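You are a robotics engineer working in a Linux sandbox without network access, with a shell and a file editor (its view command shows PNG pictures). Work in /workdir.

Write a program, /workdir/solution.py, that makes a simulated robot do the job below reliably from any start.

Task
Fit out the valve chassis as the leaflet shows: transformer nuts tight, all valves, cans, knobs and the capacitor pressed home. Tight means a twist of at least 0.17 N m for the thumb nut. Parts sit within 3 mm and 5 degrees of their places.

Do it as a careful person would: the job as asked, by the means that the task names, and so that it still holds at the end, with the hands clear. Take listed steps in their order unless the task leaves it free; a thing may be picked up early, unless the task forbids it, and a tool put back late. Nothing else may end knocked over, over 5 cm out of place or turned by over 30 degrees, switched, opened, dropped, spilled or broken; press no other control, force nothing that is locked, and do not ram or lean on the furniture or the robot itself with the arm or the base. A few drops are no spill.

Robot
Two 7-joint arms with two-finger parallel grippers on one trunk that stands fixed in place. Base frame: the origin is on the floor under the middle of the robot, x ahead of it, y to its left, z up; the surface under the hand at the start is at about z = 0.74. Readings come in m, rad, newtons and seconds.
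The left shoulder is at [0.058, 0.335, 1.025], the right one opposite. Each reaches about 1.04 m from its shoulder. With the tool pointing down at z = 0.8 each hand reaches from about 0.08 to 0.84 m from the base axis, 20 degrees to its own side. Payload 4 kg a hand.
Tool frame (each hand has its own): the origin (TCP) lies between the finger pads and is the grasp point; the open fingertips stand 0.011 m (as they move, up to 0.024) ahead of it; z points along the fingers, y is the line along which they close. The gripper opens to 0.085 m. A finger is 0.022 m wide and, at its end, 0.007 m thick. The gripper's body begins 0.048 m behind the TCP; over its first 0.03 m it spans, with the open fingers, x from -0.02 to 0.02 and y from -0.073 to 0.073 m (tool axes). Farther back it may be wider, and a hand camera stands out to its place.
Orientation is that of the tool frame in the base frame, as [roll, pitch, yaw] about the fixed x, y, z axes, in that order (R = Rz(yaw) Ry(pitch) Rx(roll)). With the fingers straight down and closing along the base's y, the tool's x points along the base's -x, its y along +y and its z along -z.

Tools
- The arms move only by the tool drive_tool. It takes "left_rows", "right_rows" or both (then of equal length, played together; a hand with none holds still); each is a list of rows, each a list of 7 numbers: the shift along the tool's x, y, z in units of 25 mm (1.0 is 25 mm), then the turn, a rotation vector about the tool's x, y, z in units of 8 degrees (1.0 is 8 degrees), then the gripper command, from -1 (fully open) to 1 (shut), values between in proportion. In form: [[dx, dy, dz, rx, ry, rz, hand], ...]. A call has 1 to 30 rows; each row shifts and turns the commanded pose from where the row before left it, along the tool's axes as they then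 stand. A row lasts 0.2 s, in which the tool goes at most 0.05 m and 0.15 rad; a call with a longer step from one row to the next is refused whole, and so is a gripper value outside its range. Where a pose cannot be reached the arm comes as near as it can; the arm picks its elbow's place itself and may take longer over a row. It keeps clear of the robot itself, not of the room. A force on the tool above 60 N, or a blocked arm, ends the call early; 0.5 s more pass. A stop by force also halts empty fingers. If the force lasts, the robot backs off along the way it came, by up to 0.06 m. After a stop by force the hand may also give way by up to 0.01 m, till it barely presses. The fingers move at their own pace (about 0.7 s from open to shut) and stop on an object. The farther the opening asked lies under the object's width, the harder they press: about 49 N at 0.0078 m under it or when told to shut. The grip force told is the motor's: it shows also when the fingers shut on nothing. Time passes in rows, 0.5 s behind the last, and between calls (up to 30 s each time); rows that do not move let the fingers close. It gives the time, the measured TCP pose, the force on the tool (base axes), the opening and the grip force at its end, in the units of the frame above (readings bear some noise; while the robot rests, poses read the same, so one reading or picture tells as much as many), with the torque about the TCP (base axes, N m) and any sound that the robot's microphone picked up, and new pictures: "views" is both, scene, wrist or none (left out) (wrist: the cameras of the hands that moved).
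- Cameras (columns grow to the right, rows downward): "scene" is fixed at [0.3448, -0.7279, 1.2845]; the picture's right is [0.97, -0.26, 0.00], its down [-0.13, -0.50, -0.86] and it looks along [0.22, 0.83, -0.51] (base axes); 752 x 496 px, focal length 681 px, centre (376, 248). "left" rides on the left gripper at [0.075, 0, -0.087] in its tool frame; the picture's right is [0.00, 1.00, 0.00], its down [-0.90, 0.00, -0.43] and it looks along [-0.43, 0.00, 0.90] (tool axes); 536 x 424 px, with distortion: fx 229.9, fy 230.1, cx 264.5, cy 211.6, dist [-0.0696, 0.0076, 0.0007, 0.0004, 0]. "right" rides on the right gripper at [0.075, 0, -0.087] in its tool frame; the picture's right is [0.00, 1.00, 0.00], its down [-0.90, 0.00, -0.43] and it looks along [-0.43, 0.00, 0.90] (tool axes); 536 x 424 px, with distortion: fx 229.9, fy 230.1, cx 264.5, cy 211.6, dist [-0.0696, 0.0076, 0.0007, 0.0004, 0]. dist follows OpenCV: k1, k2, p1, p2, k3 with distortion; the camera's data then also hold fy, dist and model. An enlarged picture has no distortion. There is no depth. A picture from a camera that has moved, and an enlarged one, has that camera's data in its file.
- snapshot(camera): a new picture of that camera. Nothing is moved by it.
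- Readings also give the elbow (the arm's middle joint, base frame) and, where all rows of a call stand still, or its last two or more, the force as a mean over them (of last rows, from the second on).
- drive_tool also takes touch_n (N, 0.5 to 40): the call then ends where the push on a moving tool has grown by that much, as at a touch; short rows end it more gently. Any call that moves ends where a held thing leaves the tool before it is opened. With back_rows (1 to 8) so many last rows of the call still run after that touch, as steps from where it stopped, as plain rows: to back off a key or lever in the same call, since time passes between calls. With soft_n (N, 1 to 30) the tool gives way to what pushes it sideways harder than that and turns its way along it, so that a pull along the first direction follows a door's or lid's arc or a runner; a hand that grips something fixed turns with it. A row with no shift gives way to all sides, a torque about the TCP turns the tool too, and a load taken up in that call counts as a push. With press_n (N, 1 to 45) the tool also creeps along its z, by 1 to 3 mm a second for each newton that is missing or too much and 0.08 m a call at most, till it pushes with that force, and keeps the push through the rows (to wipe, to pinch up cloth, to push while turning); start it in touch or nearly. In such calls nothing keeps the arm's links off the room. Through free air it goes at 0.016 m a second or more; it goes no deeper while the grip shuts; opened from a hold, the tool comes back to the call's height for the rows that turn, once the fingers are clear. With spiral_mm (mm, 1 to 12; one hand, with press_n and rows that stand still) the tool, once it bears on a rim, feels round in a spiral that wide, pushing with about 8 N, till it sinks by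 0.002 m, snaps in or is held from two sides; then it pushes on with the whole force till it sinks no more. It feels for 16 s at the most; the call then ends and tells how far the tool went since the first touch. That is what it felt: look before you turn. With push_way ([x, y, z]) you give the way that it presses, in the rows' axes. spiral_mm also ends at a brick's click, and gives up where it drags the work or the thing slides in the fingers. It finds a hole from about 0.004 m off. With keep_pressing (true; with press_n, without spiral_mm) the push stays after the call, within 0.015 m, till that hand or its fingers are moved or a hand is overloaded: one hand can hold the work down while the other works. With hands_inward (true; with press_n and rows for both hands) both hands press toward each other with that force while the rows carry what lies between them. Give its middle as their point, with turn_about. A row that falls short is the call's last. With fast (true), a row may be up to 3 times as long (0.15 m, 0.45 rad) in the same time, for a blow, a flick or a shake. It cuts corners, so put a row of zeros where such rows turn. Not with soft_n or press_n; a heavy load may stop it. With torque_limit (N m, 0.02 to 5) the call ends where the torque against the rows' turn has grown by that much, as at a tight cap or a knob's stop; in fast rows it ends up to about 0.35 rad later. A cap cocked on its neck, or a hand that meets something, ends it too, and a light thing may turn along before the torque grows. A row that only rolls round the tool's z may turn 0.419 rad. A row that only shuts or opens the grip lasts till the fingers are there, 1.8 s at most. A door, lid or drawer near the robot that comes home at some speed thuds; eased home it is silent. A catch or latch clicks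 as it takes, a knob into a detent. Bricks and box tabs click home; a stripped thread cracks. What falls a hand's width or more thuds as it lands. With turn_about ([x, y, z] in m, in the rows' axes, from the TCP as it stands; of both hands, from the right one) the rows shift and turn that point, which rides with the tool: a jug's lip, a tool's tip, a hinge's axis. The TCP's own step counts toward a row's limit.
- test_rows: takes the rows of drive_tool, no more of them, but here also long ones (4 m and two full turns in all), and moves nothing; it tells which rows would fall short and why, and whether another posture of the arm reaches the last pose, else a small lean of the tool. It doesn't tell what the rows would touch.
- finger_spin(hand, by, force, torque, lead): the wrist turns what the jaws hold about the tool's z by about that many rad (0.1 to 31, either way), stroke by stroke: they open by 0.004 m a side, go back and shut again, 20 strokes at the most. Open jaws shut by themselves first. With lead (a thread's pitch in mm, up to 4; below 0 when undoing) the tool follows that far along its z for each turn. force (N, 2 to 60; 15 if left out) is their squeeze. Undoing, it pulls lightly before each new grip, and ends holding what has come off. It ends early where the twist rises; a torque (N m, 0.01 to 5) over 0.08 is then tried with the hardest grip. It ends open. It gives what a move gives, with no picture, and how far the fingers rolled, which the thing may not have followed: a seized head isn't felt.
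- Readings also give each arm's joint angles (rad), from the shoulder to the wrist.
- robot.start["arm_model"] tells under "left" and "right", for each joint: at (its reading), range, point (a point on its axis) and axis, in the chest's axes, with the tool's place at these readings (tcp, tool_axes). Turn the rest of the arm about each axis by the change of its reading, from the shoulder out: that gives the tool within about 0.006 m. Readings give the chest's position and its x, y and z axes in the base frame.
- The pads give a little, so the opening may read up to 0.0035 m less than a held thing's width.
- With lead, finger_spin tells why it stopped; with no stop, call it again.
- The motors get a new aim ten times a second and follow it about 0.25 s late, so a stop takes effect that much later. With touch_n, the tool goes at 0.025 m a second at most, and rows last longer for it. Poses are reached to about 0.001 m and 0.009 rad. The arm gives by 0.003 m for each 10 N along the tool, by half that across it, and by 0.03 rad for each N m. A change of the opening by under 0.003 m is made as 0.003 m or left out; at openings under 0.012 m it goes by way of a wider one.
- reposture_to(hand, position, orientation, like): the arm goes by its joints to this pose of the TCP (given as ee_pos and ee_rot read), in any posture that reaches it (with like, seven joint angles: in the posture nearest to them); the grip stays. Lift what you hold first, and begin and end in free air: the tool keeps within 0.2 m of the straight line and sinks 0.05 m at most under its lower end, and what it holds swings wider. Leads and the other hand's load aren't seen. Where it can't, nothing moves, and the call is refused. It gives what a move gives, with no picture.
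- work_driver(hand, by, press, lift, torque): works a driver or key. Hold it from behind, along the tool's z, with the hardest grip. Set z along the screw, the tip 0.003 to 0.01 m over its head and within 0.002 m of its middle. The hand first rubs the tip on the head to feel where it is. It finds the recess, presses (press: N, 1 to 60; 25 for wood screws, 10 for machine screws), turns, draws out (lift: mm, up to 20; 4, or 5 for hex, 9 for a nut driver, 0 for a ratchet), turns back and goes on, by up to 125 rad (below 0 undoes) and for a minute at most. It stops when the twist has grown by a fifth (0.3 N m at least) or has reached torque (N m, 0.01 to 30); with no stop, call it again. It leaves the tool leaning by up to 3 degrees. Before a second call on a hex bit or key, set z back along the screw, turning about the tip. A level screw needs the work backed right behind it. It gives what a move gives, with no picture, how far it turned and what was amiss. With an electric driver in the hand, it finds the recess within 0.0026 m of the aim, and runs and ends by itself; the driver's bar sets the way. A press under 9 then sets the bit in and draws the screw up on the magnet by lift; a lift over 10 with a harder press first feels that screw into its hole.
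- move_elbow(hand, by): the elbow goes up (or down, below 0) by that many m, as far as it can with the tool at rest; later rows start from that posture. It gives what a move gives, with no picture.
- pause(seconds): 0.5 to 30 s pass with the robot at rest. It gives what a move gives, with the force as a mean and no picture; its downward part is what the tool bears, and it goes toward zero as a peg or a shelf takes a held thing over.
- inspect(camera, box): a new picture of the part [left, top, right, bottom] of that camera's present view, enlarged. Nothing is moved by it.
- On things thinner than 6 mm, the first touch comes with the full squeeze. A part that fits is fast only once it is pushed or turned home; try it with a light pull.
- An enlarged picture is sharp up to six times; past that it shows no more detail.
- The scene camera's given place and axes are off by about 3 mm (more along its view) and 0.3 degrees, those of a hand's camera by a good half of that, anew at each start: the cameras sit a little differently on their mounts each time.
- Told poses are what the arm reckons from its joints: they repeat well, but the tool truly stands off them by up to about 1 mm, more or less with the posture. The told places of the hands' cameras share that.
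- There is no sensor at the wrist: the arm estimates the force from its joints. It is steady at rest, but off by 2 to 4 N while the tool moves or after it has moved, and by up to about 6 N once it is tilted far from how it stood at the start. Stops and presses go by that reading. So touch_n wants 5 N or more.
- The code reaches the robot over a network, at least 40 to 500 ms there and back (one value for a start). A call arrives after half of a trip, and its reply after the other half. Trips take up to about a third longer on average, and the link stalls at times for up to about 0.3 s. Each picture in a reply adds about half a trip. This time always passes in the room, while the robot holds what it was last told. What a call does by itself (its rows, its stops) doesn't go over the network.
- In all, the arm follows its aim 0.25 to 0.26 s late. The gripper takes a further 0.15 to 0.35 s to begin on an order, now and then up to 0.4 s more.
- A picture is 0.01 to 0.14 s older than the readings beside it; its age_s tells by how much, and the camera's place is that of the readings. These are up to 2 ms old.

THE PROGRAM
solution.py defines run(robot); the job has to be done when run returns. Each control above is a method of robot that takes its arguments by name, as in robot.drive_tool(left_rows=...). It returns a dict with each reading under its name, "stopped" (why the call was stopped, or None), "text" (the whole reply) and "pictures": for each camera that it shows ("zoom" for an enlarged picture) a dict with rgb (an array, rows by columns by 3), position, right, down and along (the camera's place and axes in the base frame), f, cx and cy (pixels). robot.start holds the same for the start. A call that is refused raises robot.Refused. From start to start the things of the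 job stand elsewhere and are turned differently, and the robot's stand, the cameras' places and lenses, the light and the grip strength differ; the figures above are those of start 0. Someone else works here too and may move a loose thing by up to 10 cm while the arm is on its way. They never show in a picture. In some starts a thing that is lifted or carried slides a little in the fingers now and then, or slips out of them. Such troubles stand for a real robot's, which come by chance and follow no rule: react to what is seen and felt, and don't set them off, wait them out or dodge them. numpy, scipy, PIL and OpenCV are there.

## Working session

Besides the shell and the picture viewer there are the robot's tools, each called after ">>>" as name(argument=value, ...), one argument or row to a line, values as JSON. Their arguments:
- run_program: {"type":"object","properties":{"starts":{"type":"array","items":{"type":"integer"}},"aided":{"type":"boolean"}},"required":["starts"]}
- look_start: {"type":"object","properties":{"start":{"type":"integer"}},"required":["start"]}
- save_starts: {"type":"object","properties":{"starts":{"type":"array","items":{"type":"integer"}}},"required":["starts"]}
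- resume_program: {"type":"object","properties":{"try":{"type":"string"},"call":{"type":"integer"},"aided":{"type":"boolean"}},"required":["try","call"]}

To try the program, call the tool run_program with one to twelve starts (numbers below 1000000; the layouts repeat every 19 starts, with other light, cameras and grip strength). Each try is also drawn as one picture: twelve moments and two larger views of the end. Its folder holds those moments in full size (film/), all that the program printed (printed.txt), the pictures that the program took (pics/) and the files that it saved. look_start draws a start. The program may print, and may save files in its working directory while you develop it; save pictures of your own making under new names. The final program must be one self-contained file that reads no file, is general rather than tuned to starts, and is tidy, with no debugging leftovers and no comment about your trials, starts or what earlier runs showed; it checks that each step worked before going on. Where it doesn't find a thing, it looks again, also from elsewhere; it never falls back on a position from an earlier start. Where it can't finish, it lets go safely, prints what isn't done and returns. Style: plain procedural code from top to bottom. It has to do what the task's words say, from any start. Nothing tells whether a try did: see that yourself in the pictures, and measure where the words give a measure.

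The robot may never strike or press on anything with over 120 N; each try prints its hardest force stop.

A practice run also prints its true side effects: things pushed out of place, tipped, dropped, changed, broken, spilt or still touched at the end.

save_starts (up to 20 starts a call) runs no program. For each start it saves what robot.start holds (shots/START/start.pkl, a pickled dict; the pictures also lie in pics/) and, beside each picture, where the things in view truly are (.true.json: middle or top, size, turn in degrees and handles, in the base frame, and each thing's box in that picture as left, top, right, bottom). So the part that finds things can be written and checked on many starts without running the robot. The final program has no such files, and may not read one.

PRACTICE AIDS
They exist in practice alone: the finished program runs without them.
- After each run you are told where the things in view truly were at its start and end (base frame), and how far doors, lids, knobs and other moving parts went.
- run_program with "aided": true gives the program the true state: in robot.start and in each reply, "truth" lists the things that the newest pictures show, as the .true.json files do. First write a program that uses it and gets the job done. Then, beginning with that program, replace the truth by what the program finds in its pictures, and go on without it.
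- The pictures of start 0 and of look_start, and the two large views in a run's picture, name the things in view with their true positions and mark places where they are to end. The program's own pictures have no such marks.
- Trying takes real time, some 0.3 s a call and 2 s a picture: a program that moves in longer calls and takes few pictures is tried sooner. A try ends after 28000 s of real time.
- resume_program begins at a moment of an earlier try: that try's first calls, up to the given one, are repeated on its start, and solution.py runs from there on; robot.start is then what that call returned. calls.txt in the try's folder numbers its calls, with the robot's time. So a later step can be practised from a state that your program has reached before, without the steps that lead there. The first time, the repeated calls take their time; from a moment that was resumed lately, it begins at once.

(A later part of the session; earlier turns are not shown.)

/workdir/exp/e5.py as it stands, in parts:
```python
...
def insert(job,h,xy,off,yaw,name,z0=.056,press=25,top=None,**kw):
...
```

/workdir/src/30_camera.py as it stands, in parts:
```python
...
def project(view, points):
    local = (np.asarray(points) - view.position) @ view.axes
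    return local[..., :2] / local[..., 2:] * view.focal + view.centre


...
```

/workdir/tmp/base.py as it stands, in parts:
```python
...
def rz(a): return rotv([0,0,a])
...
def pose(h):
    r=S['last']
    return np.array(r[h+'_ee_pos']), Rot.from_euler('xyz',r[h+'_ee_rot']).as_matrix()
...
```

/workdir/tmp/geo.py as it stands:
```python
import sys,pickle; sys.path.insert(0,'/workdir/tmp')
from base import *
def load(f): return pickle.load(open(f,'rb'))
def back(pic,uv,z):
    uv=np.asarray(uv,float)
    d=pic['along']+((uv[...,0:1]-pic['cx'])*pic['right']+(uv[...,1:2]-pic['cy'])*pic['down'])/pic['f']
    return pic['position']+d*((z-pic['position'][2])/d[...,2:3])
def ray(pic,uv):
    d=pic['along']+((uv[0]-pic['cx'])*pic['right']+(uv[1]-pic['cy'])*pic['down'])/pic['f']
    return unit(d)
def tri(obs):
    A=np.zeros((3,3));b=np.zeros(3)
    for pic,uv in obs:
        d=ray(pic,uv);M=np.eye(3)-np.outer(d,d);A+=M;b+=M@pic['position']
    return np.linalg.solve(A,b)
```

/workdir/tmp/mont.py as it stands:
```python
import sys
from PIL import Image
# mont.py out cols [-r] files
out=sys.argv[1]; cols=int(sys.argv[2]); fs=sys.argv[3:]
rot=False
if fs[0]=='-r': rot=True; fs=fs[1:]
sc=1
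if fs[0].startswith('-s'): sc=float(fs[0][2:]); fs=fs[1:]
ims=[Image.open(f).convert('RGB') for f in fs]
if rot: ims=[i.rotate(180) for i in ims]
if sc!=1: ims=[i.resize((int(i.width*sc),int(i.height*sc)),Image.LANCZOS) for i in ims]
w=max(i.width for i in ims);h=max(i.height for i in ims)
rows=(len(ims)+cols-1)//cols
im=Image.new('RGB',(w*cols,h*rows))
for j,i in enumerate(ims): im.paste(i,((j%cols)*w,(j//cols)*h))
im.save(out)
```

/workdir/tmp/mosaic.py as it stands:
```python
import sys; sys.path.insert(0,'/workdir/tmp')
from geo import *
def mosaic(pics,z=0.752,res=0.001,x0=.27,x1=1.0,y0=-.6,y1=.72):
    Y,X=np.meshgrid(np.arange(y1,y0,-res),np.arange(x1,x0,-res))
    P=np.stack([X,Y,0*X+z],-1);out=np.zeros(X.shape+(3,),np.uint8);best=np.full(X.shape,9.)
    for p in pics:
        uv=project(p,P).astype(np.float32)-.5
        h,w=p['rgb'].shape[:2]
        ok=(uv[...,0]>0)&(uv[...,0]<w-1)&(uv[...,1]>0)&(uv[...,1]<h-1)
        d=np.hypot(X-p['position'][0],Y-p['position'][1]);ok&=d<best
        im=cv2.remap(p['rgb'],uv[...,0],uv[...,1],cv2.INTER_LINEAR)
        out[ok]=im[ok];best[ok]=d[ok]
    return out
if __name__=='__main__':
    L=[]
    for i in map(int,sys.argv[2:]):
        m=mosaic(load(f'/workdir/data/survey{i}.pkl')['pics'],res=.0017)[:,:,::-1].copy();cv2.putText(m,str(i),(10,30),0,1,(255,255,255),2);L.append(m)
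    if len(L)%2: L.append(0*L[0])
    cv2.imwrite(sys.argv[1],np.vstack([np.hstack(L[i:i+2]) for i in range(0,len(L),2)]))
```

View /workdir/tmp/m.png

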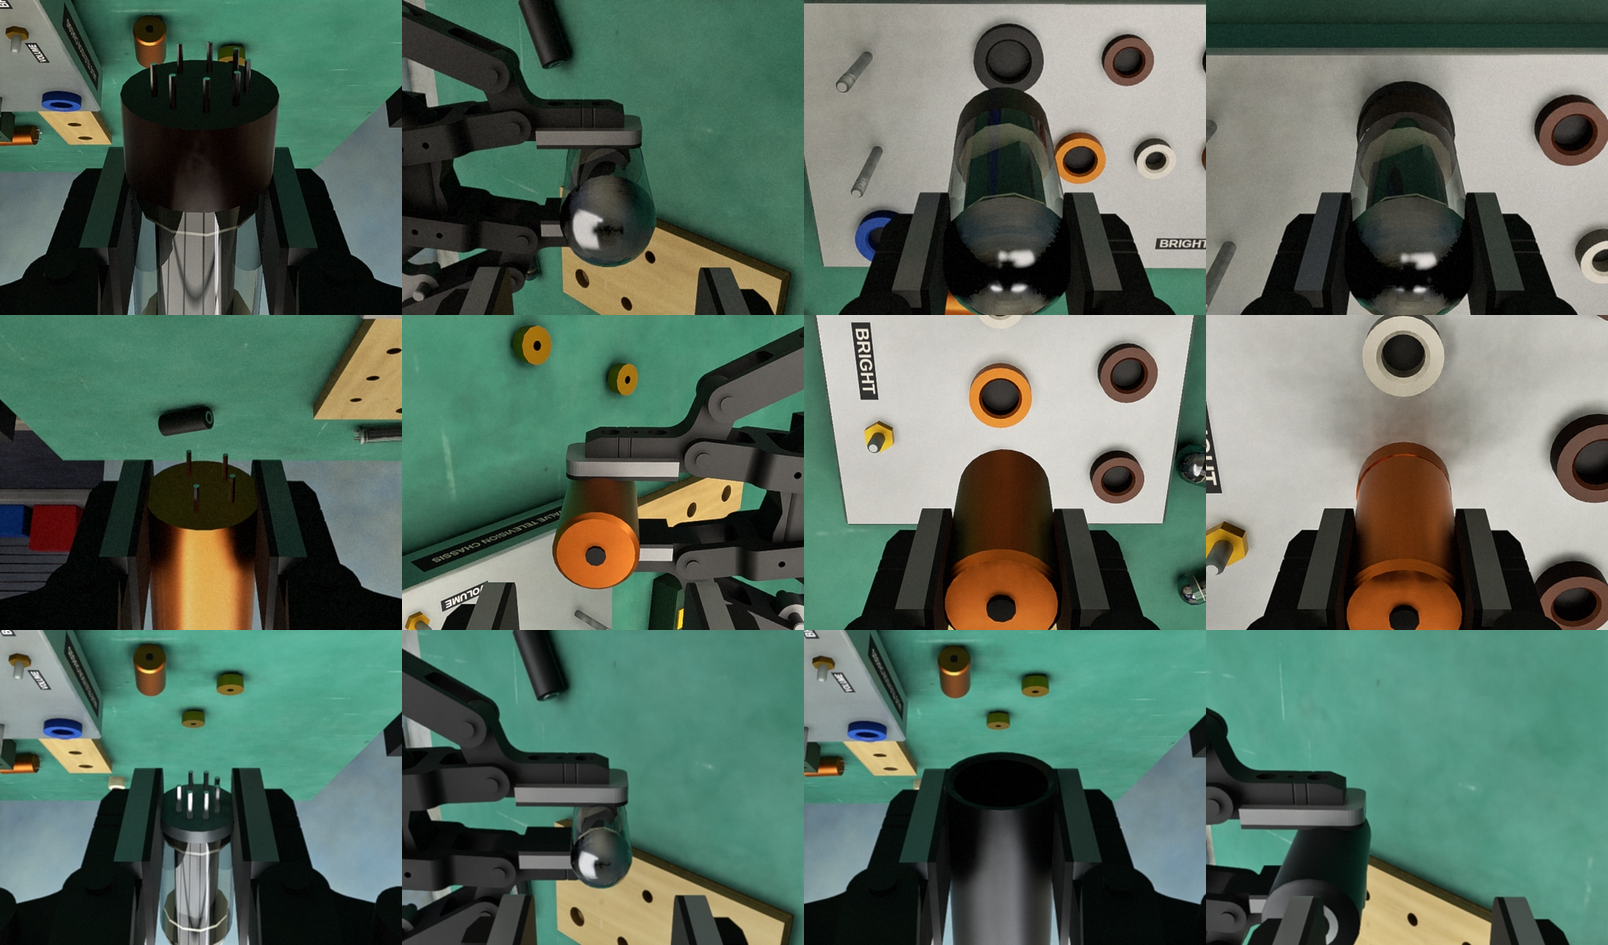

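```bash
cd /workdir
cat > tmp/q.py <<'E'
import sys; sys.path.insert(0,'/workdir/tmp')
from geo import *
S={'w':[(-.04,-.002),(.04,-.002),(.12,-.002)],'o':[(0,-.002),(.08,-.002)],'b':[(.02,.052),(.07,.052),(.12,.052)],'L':[(-.038,.052)],'C':[(-.108,-.054)],'n':[(-.108,0),(-.108,.052)],'k':[(.02,-.057),(.1,-.057)]}
for i in range(19):
    d=load(f'/workdir/data/survey{i}.pkl');s=load(f'/workdir/shots/{i}/start.pkl')
    c=[t for t in d['truth'] if 'chassis' in t['name']][0]
    odd=[(t['name'],t['centre'],t['tilt']) for t in d['truth'] if not (t['tilt'] in (90,91,89) and t['centre'][2]<.7565 or t['tilt']==0 and t['name'] in('valve chassis','mains transformer','control knob','thumb nut'))]
    o=''
    for k,L in S.items():
        for p in L:
            w=np.array(c['centre'][:2])+rz(np.radians(c['yaw']))[:2,:2]@p
            h=[np.hypot(w[0]-.058,w[1]-y) for y in (.335,-.335)]
            o+=' %s%d/%d'%(k,h[0]*100,h[1]*100)
    print(i,c['centre'],c['yaw'],c['foot_top_z'][0],s['chest position'],odd);print('   ',o)
E
python3 tmp/q.py
```

```text
0 [0.501, 0.113, 0.785] -25.0 0.74 [0.0001, 0.0001, 1.0249] []
     w45/61 w53/64 w61/67 o49/62 o57/65 b51/68 b56/70 b61/72 L45/66 C39/54 n38/60 n38/65 k52/58 k59/62
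1 [0.495, 0.169, 0.785] 6.0 0.74 [0.0, -0.0, 1.0248] []
     w43/63 w50/69 w57/75 o46/66 o54/72 b46/71 b51/75 b56/79 L41/67 C40/55 n37/59 n34/63 k51/64 k58/70
2 [0.59, 0.1, 0.785] -90.0 0.74 [0.0001, 0.0001, 1.0248] []
     w56/71 w59/66 w63/61 o57/68 o61/63 b63/71 b65/68 b68/66 L61/75 C49/72 n54/76 n59/79 k53/63 k58/58
3 [0.647, -0.003, 0.785] -106.0 0.74 [-0.0002, -0.0001, 1.0248] []
     w66/70 w68/64 w71/59 o67/67 o70/62 b73/70 b74/66 b76/63 L72/73 C60/72 n66/75 n71/79 k62/62 k65/56
4 [0.432, 0.127, 0.785] -144.0 0.74 [0.0001, -0.0001, 1.0248] []
     w44/63 w41/55 w39/48 o42/59 o39/51 b46/56 b45/51 b44/46 L49/62 C44/71 n48/69 n52/68 k36/59 k34/51
5 [0.499, 0.186, 0.785] 80.0 0.74 [-0.0001, -0.0002, 1.0247] []
     w47/64 w46/71 w46/78 o46/68 o46/75 b41/67 b40/72 b41/76 L42/62 C54/62 n49/59 n44/56 k51/72 k51/79
6 [0.519, 0.024, 0.785] -3.0 0.74 [-0.0, 0.0, 1.0248] []
     w52/55 w59/61 w66/67 o55/58 o62/64 b54/63 b59/67 b64/71 L49/59 C50/46 n46/50 n43/54 k60/56 k67/63
7 [0.514, 0.19, 0.785] -3.0 0.74 [0.0002, -0.0001, 1.0247] []
     w44/66 w51/71 w59/77 o47/69 o55/74 b48/74 b53/77 b58/81 L43/71 C39/58 n37/63 n36/68 k51/66 k59/72
8 [0.59, 0.0, 0.785] -90.0 0.74 [0.0001, -0.0001, 1.0249] []
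     w60/64 w64/60 w69/57 o62/62 o67/58 b68/66 b71/64 b74/62 L65/69 C52/65 n57/69 n62/73 k59/56 k64/52
9 [0.558, 0.105, 0.785] -99.0 0.74 [0.0001, 0.0, 1.0246] []
     w53/69 w56/63 w59/57 o54/66 o57/60 b60/68 b62/65 b64/61 L59/72 C47/72 n53/75 n58/78 k50/61 k53/55
10 [0.467, 0.119, 0.785] 49.0 0.74 [-0.0001, -0.0001, 1.025] [('screening can', [0.704, -0.249, 0.769], 0)]
     w45/57 w47/65 w50/73 o46/61 o48/69 b41/63 b43/68 b45/73 L40/57 C50/50 n45/50 n39/50 k52/63 k54/71
11 [0.528, 0.115, 0.785] -65.0 0.74 [0.0001, 0.0001, 1.0247] []
     w48/66 w54/63 w61/62 o51/64 o58/62 b56/69 b60/68 b64/67 L52/71 C40/64 n44/69 n48/73 k50/59 k56/56
12 [0.572, 0.131, 0.785] -177.0 0.74 [-0.0, 0.0002, 1.0248] []
     w58/72 w51/66 w44/60 o55/69 o48/63 b55/64 b51/60 b47/56 L61/69 C63/81 n65/78 n67/75 k51/71 k43/66
13 [0.59, 0.0, 0.785] -90.0 0.74 [0.0, -0.0001, 1.0249] []
     w60/64 w64/60 w69/57 o62/62 o67/58 b68/66 b71/64 b74/62 L65/69 C52/65 n57/69 n62/73 k59/56 k64/52
14 [0.498, 0.107, 0.785] -6.0 0.74 [-0.0002, -0.0002, 1.0246] [('screening can', [0.699, -0.123, 0.769], 0)]
     w45/59 w53/64 w60/70 o49/62 o57/67 b49/67 b54/70 b59/74 L44/64 C42/51 n39/56 n37/60 k53/59 k60/65
15 [0.593, 0.096, 0.785] -90.0 0.74 [0.0001, -0.0, 1.025] [('screening can', [0.812, -0.152, 0.769], 0)]
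     w56/71 w60/66 w64/61 o58/68 o62/63 b64/71 b66/68 b68/66 L62/75 C49/72 n55/75 n60/79 k54/63 k58/58
16 [0.478, 0.227, 0.785] 18.0 0.74 [0.0001, -0.0001, 1.0248] []
     w40/66 w46/73 w53/80 o43/70 o50/76 b42/74 b47/78 b51/83 L37/70 C38/58 n34/61 n31/65 k48/68 k54/75
17 [0.533, 0.15, 0.785] 179.0 0.74 [-0.0, 0.0001, 1.0249] []
     w54/70 w47/65 w39/60 o50/68 o43/62 b51/62 b46/59 b42/56 L56/67 C59/79 n61/75 n62/72 k47/70 k39/66
18 [0.558, -0.012, 0.785] -1.0 0.74 [0.0, -0.0001, 1.0246] [('tall valve', [0.68, -0.335, 0.785], 0)]
     w57/56 w64/62 w71/69 o60/59 o67/66 b59/64 b64/68 b68/72 L54/59 C55/47 n52/50 n49/54 k65/58 k72/65
```

```bash
cd /workdir && python3 tmp/mosaic.py tmp/m.png 6 7 8 9 10 11 && python3 tmp/mosaic.py tmp/m2.png 12 13 14 15 16 17 18
```

```text
(no output)
```

View /workdir/tmp/m.png

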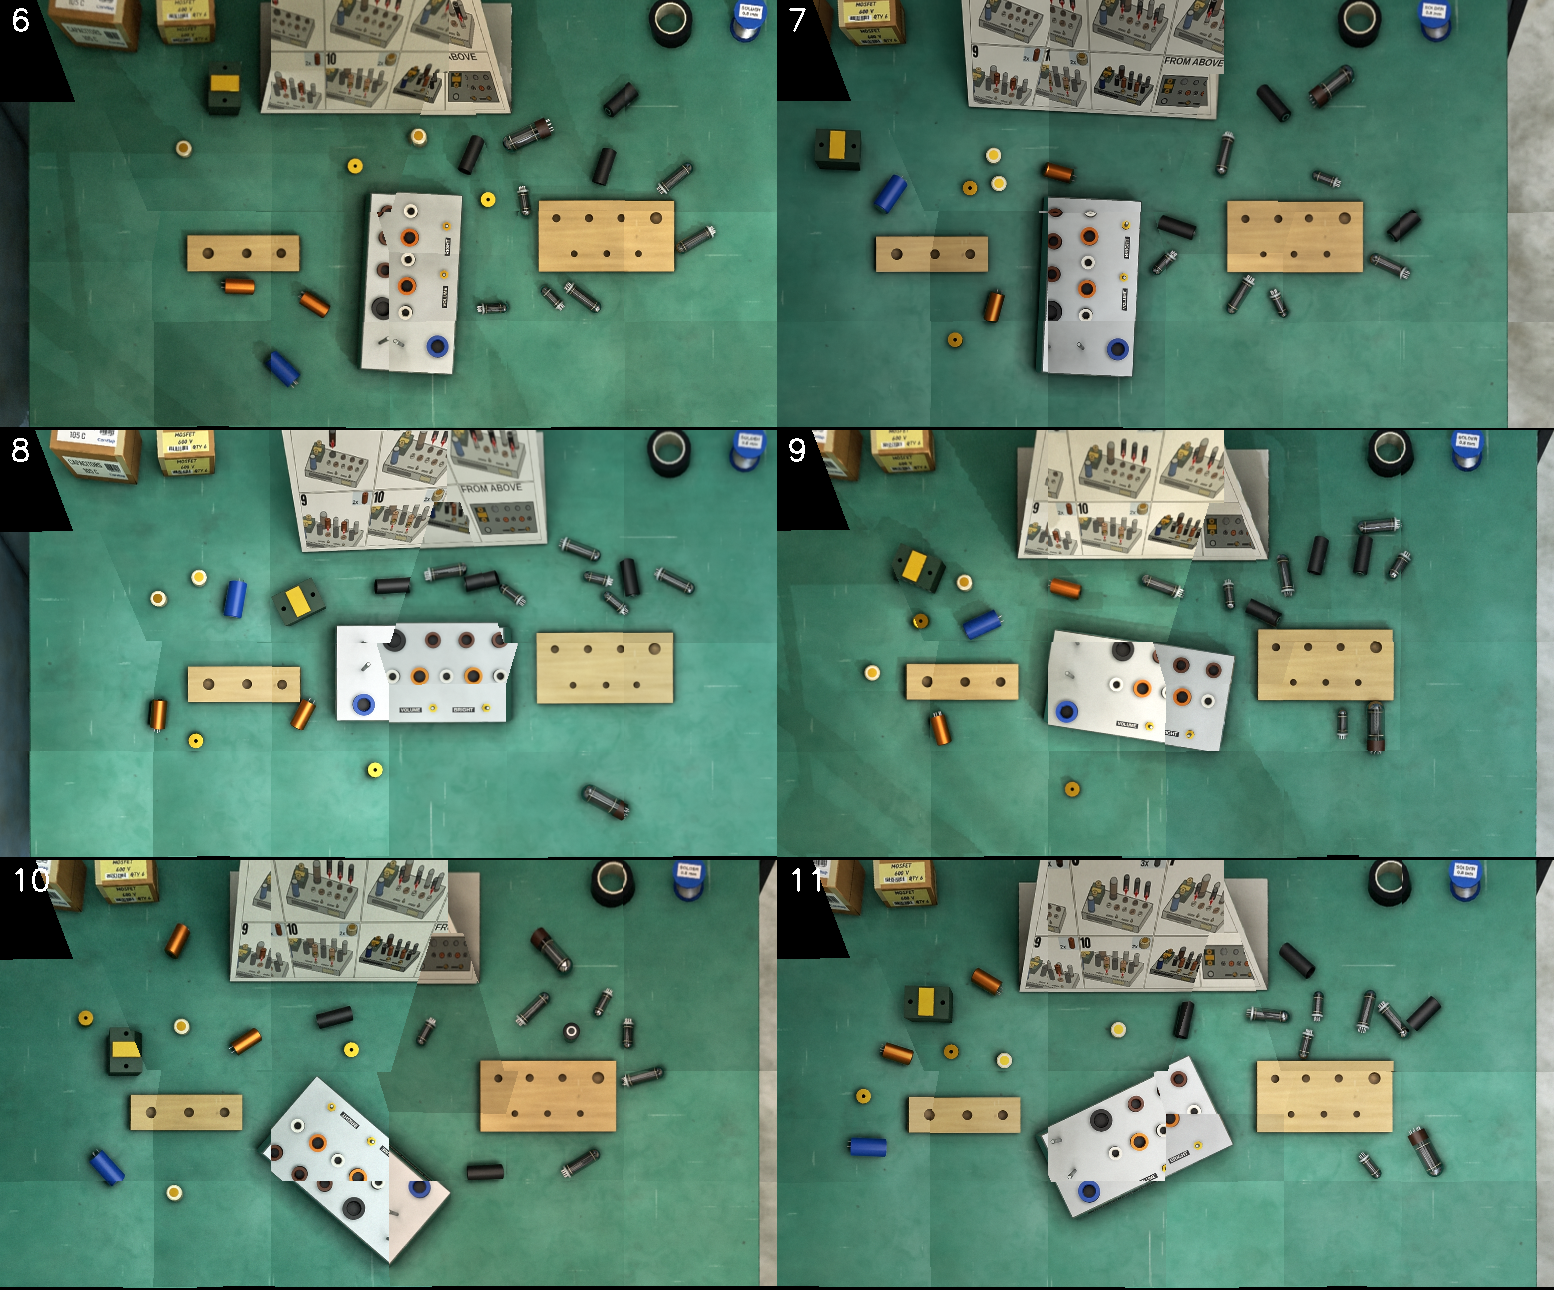

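View /workdir/tmp/m2.png

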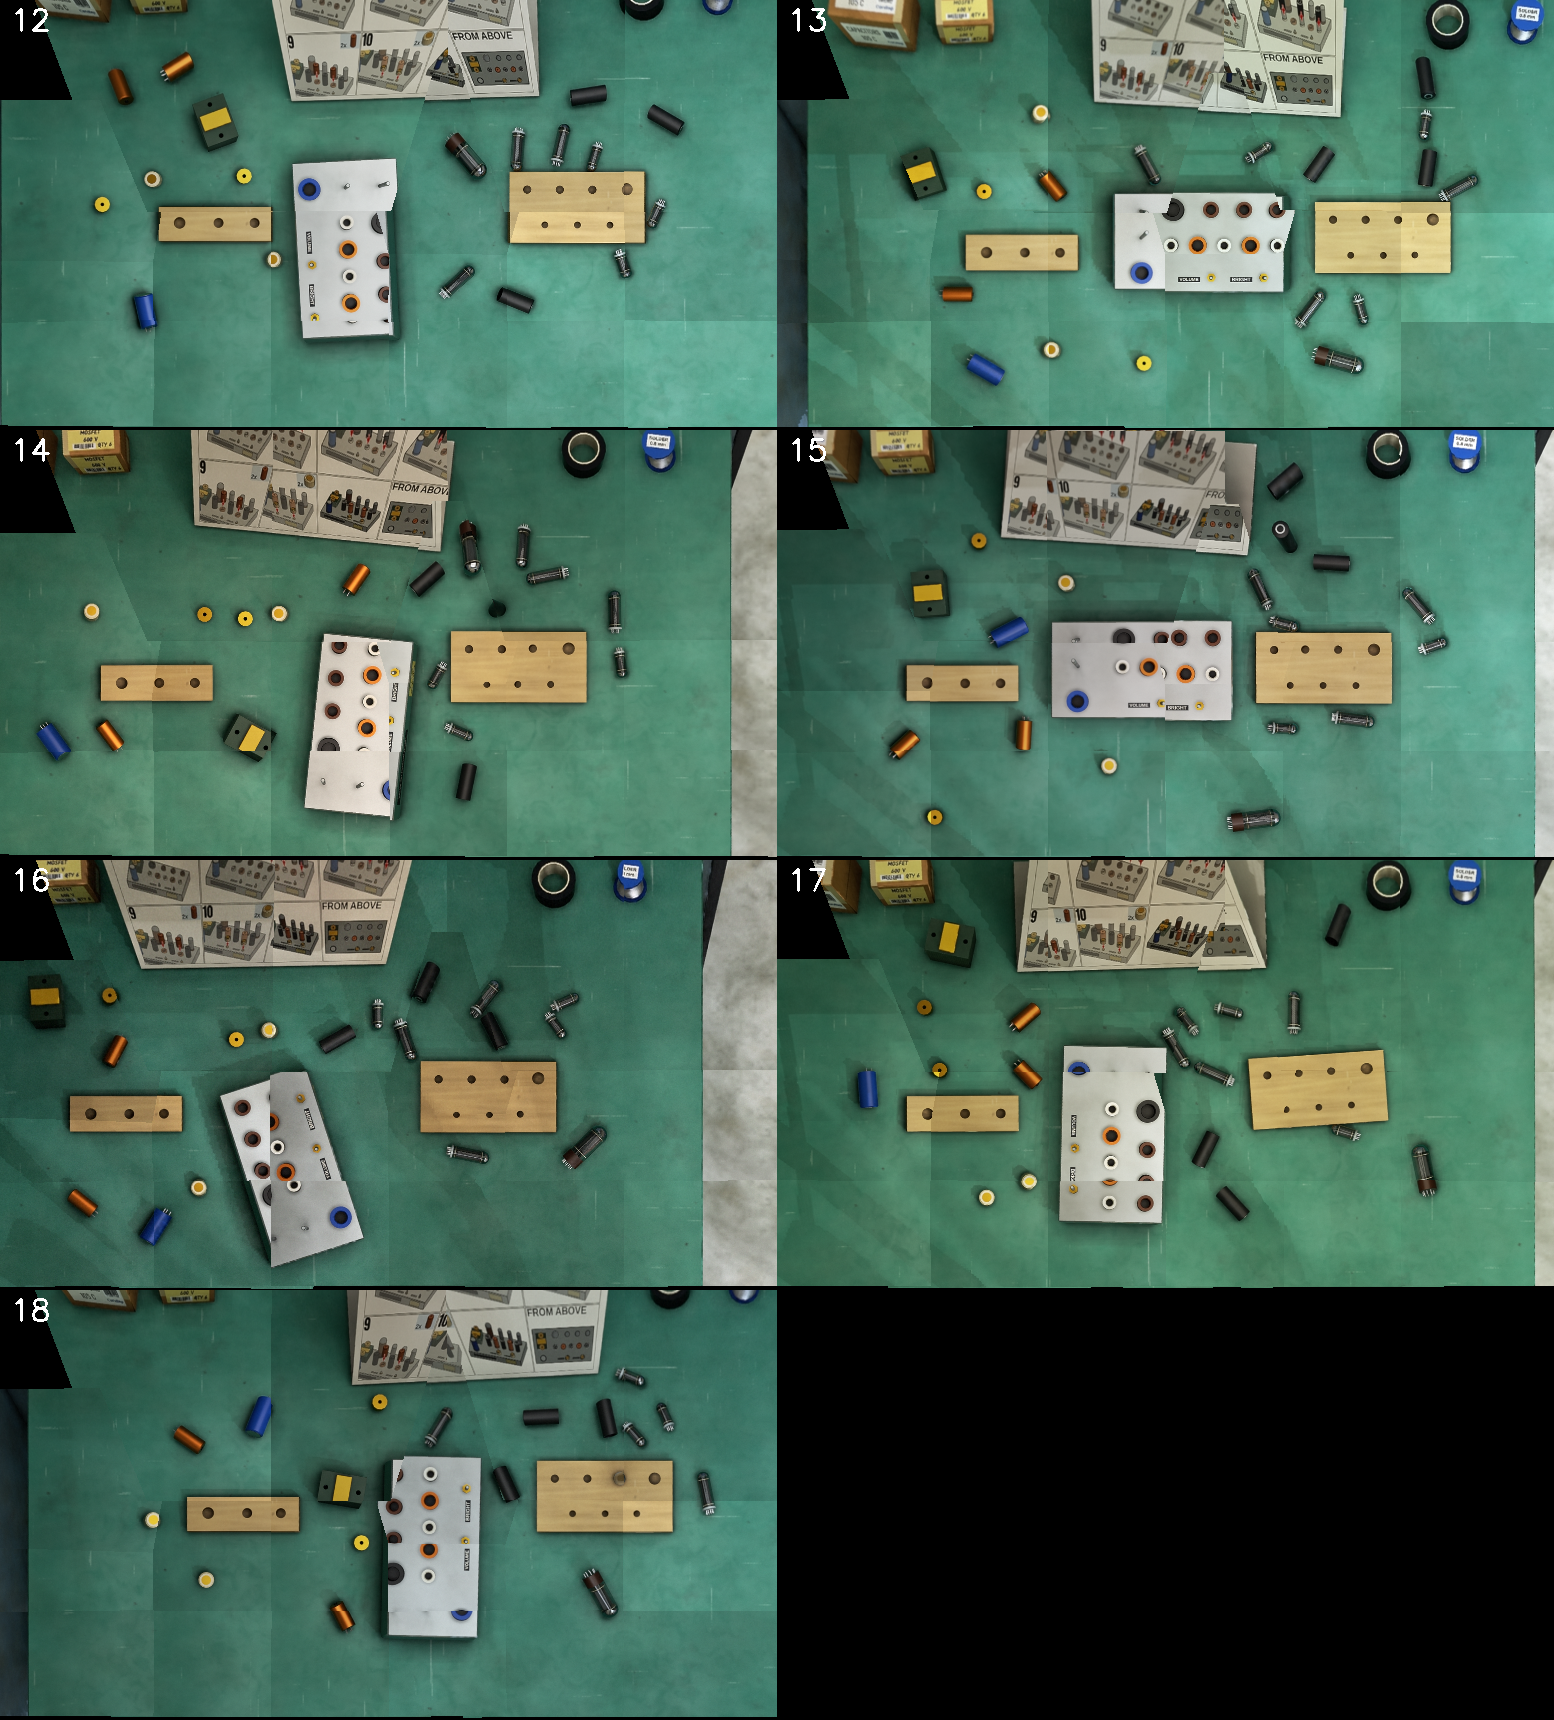

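```bash
cd /workdir && cat > tmp/crop.py <<'E'
import sys; sys.path.insert(0,'/workdir/tmp')
from geo import *
def crops(i,P,n=3,half=55):
    d=load(f'/workdir/data/survey{i}.pkl');L=[]
    for p in sorted(d['pics'],key=lambda p:np.hypot(*(p['position'][:2]-P[:2]))):
        u,v=project(p,np.array(P))
        if 30<u<506 and 30<v<390 and len(L)<n:
            L.append(cv2.resize(cv2.getRectSubPix(p['rgb'],(2*half,2*half),(u,v)),(330,330),interpolation=cv2.INTER_CUBIC)[::-1,::-1])
    while len(L)<n: L.append(np.zeros((330,330,3),np.uint8))
    return np.hstack(L)
if __name__=='__main__':
    A=[crops(17,np.array([.535,-.25,.75]),5),crops(15,np.array([.67,-.14,.75]),5),crops(16,np.array([.75,-.11,.75]),5),crops(8,np.array([.745,-.08,.75]),5)]
    cv2.imwrite('/workdir/tmp/m.png',np.vstack(A)[:,:,::-1])
    for t in load('/workdir/data/survey17.pkl')['truth']:
        if 'small' in t['name'] or 'block' in t['name']: print(t)
E
python3 tmp/crop.py
```

```text
{'name': 'small valve', 'centre': [0.541, -0.247, 0.749], 'size': [0.019, 0.019, 0.051], 'yaw': -14.0, 'tilt': 91, 'foot_top_z': [0.736, 0.762]}
{'name': 'small valve', 'centre': [0.749, -0.049, 0.749], 'size': [0.019, 0.019, 0.051], 'yaw': 168.0, 'tilt': 91, 'foot_top_z': [0.736, 0.762]}
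{'name': 'small valve', 'centre': [0.73, 0.023, 0.749], 'size': [0.019, 0.019, 0.051], 'yaw': -48.0, 'tilt': 91, 'foot_top_z': [0.736, 0.762]}
```

View /workdir/tmp/m.png

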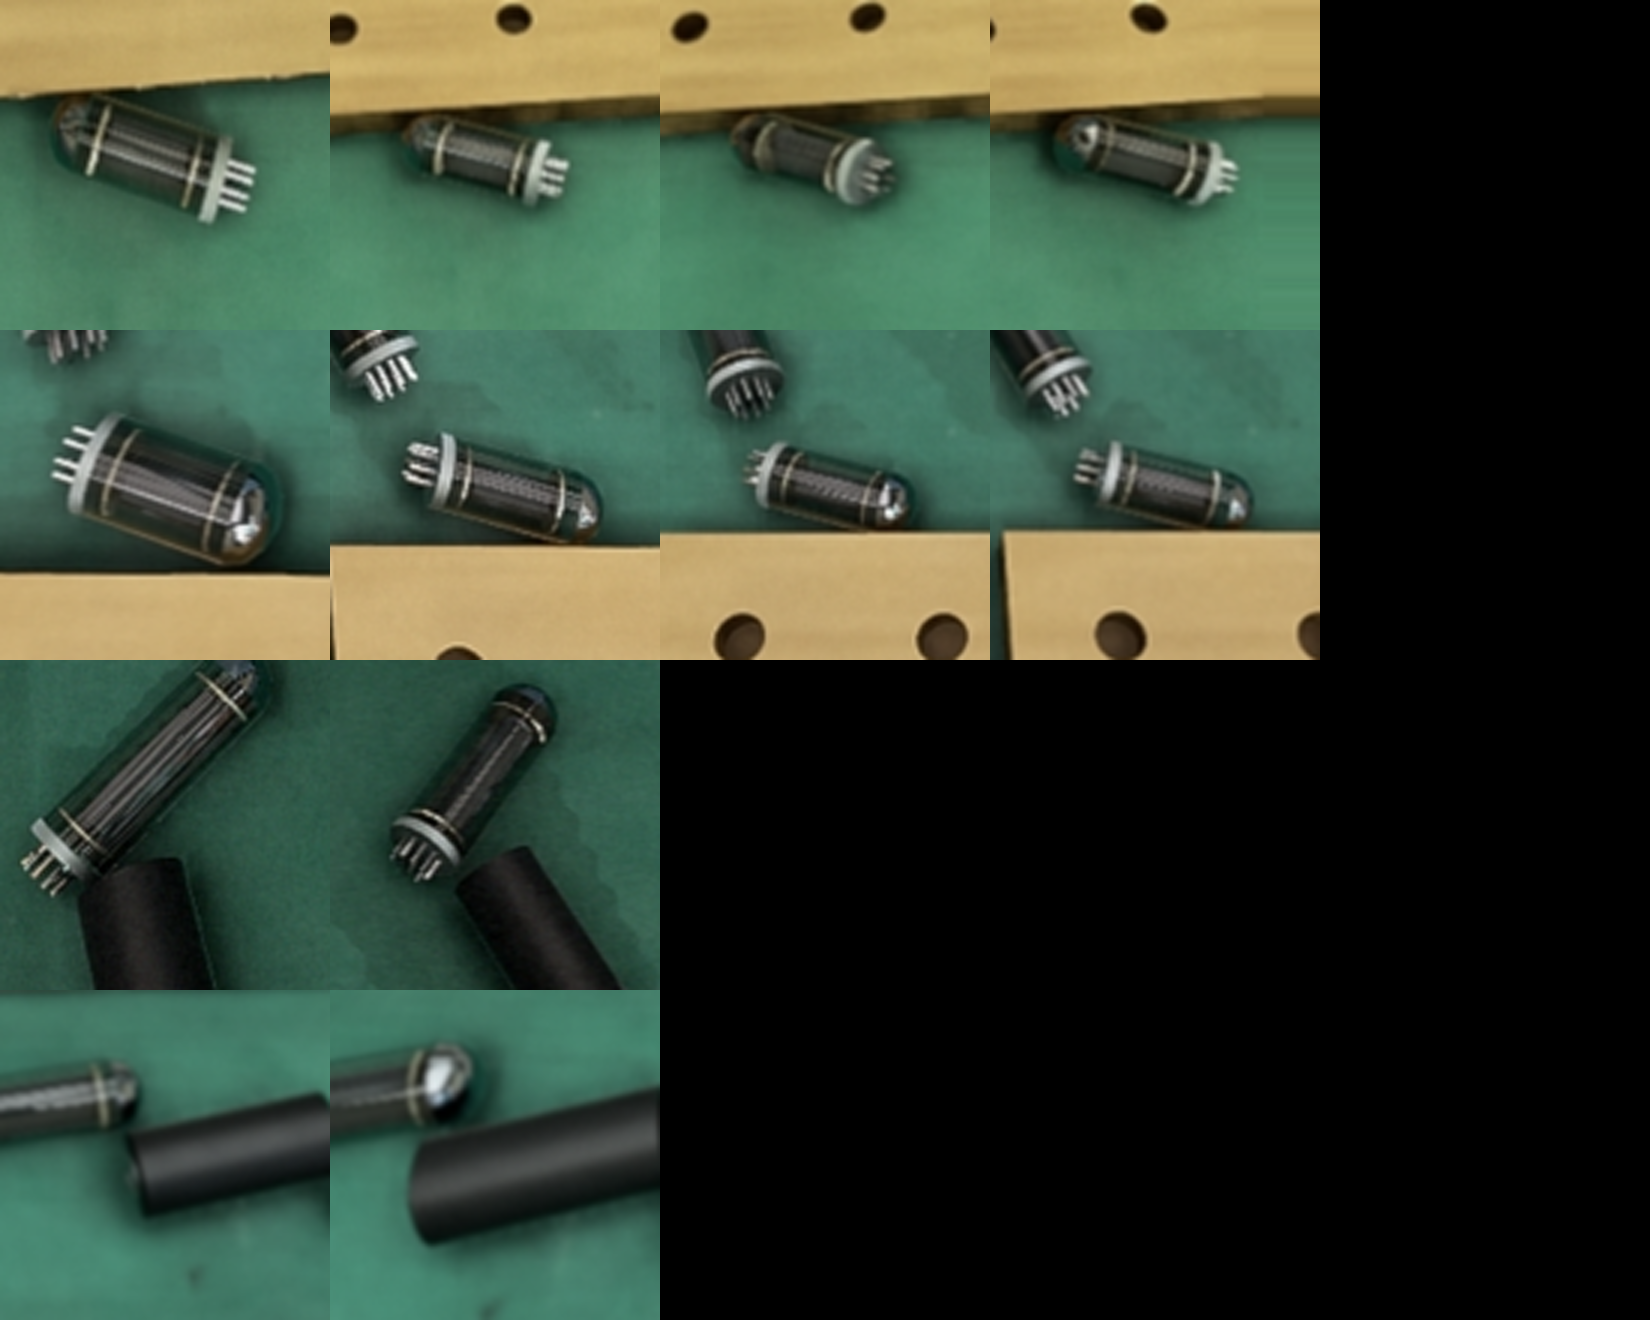

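```bash
cd /workdir && cat > tmp/q.py <<'E'
import sys; sys.path.insert(0,'/workdir/tmp')
from geo import *
exec(open('/workdir/src/10_head.py').read());
import geo
d=load('/workdir/data/survey0.pkl')
s=load('/workdir/shots/0/start.pkl')['pictures']
L=[s['scene']['rgb']]
for i in (7,8,15): 
    print(i,d['pics'][i]['position']); 
im=np.zeros((920,1610,3),np.uint8);im[:496,:752]=s['scene']['rgb']
print([ (i,p['position'].round(2)) for i,p in enumerate(d['pics']) if p['position'][0]>.6])
far=[p for p in d['pics'] if p['position'][0]>.6 and -.1<p['position'][1]<.4]
for k,p in enumerate(far): im[499:,k*536:k*536+536]=p['rgb']
im[:424,760:760+536]=s['left']['rgb']
cv2.imwrite('/workdir/tmp/m.png',im[:,:,::-1]);print([p['position'] for p in far])
E
python3 tmp/q.py; python3 tmp/mont.py tmp/m2.png 4 -s.75 runs/004_start0/{tr,coil,cap,knob,small,tall,large,scr}.png runs/004_start0/c0.png runs/004_start0/c1_{0,1,2}.png
```

```text
7 [0.6602 0.3607 1.0994]
8 [ 0.5394 -0.2382  1.0996]
15 [0.5387 0.5626 1.1007]
[(4, array([ 0.66, -0.44,  1.1 ])), (5, array([0.66, 0.16, 1.1 ])), (6, array([ 0.66, -0.24,  1.1 ])), (7, array([0.66, 0.36, 1.1 ]))]
[array([0.6593, 0.1596, 1.0996]), array([0.6602, 0.3607, 1.0994])]
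```

View /workdir/tmp/m.png

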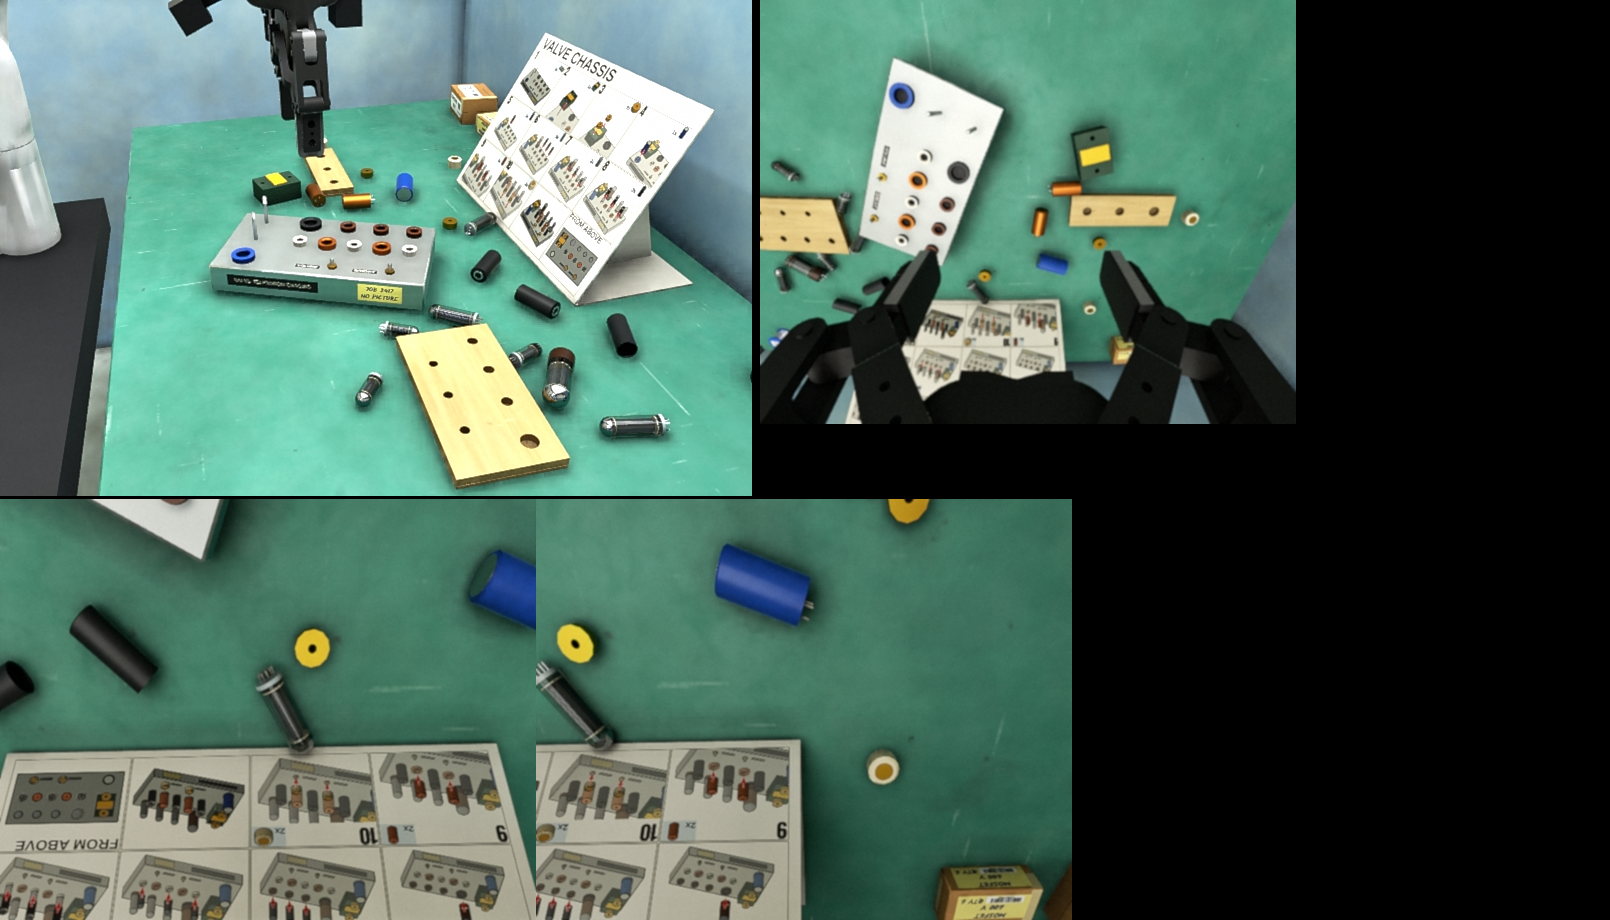

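View /workdir/tmp/m2.png

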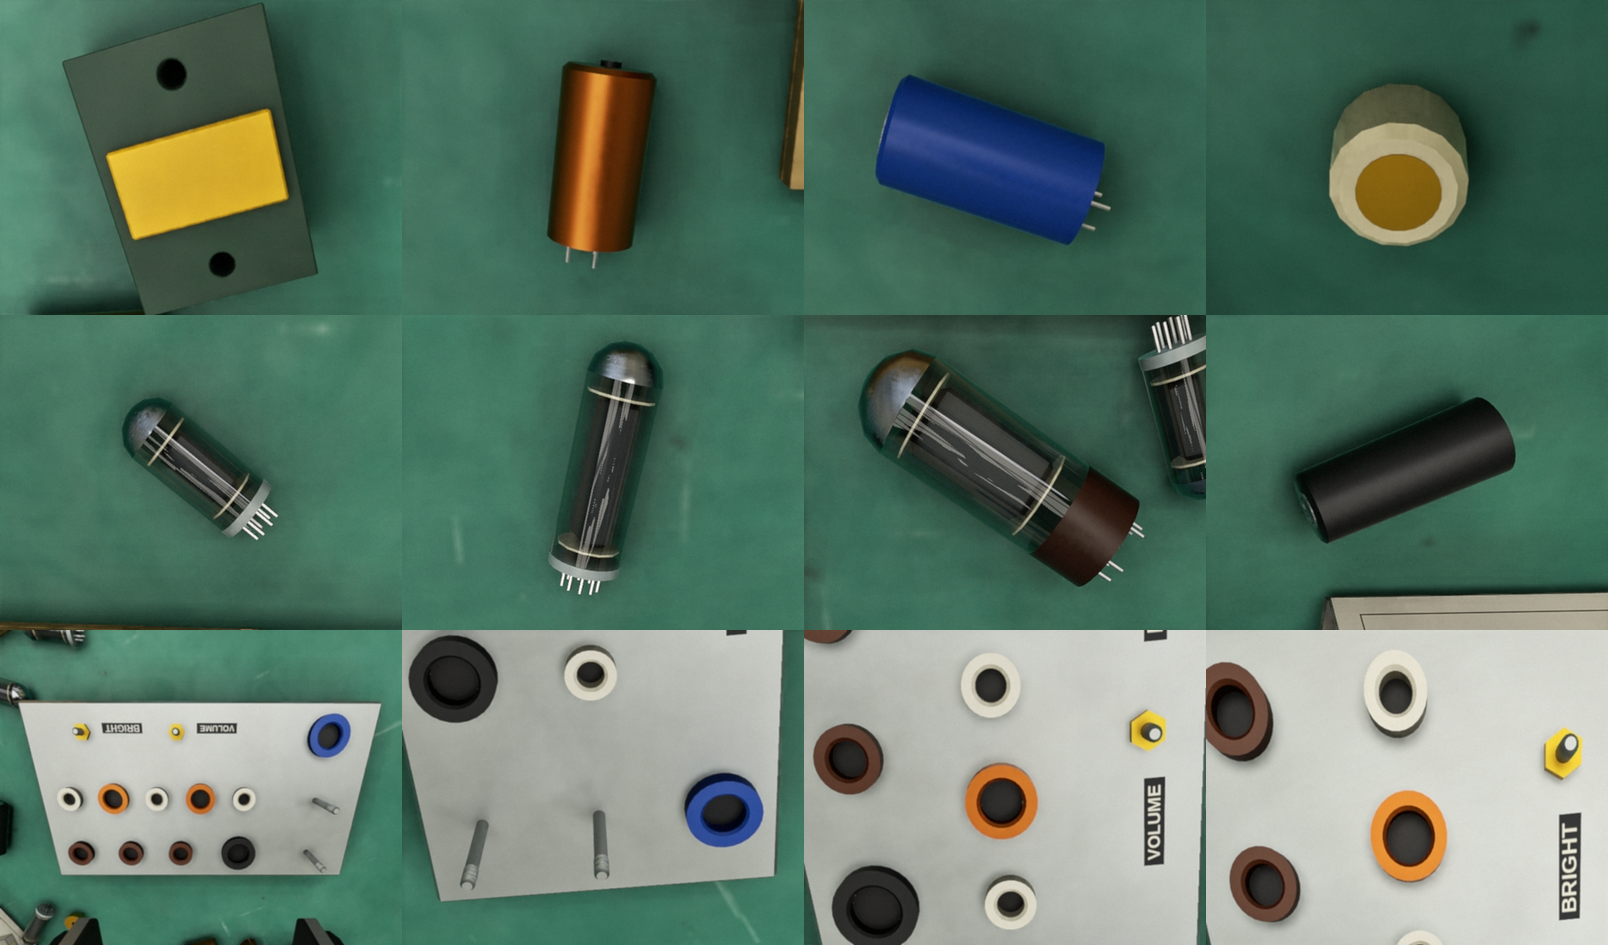

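```bash
cd /workdir && cat > tmp/q.py <<'E'
import sys; sys.path.insert(0,'/workdir/tmp')
from geo import *
from scipy.optimize import least_squares
p=load('/workdir/shots/0/start.pkl')['pictures']['scene']
U=np.array([(457,181),(577,304),(714,110),(545,33)],float)
def f(x):
    c=np.array([x[0],x[1],.74]);R=rz(x[2]);w,h,a=x[3:]
    P=np.array([[0,w/2,0],[0,-w/2,0],[h*np.sin(a),-w/2,h*np.cos(a)],[h*np.sin(a),w/2,h*np.cos(a)]])@R.T+c
    return (project(p,P)-U).ravel()
r=least_squares(f,[.8,.15,0,.41,.3,.5]);print(r.x,np.degrees(r.x[5]),r.fun)
# labels on the plate
Q=load('/workdir/tmp/fit.pkl');C=np.array([.501,.113,.74]);Rc=rz(np.radians(-25))
X,Y=np.meshgrid(np.arange(-.17,.17,.00025),np.arange(.1,-.1,-.00025))
uv=project(Q[0],np.stack([X,Y,0*X+.045],-1)@Rc.T+C).astype(np.float32)-.5
im=cv2.remap(Q[0]['rgb'],uv[...,0],uv[...,1],cv2.INTER_CUBIC)
for x in (-.15,.15): cv2.line(im,(int((x+.17)*4000),0),(int((x+.17)*4000),60),(255,0,0))
for y in (-.08,.08): cv2.line(im,(0,int((.1-y)*4000)),(70,int((.1-y)*4000)),(255,0,0))
cv2.imwrite('/workdir/tmp/m.png',im[:,:,::-1])
E
python3 tmp/q.py
```

```text
[0.80089241 0.13951748 0.04241635 0.41073152 0.29868389 0.51500139] 29.50740580391351 [-0.01491099  0.10720375  0.00556649 -0.08753861  0.00046466  0.12561195
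  0.00613693 -0.16503281]
```

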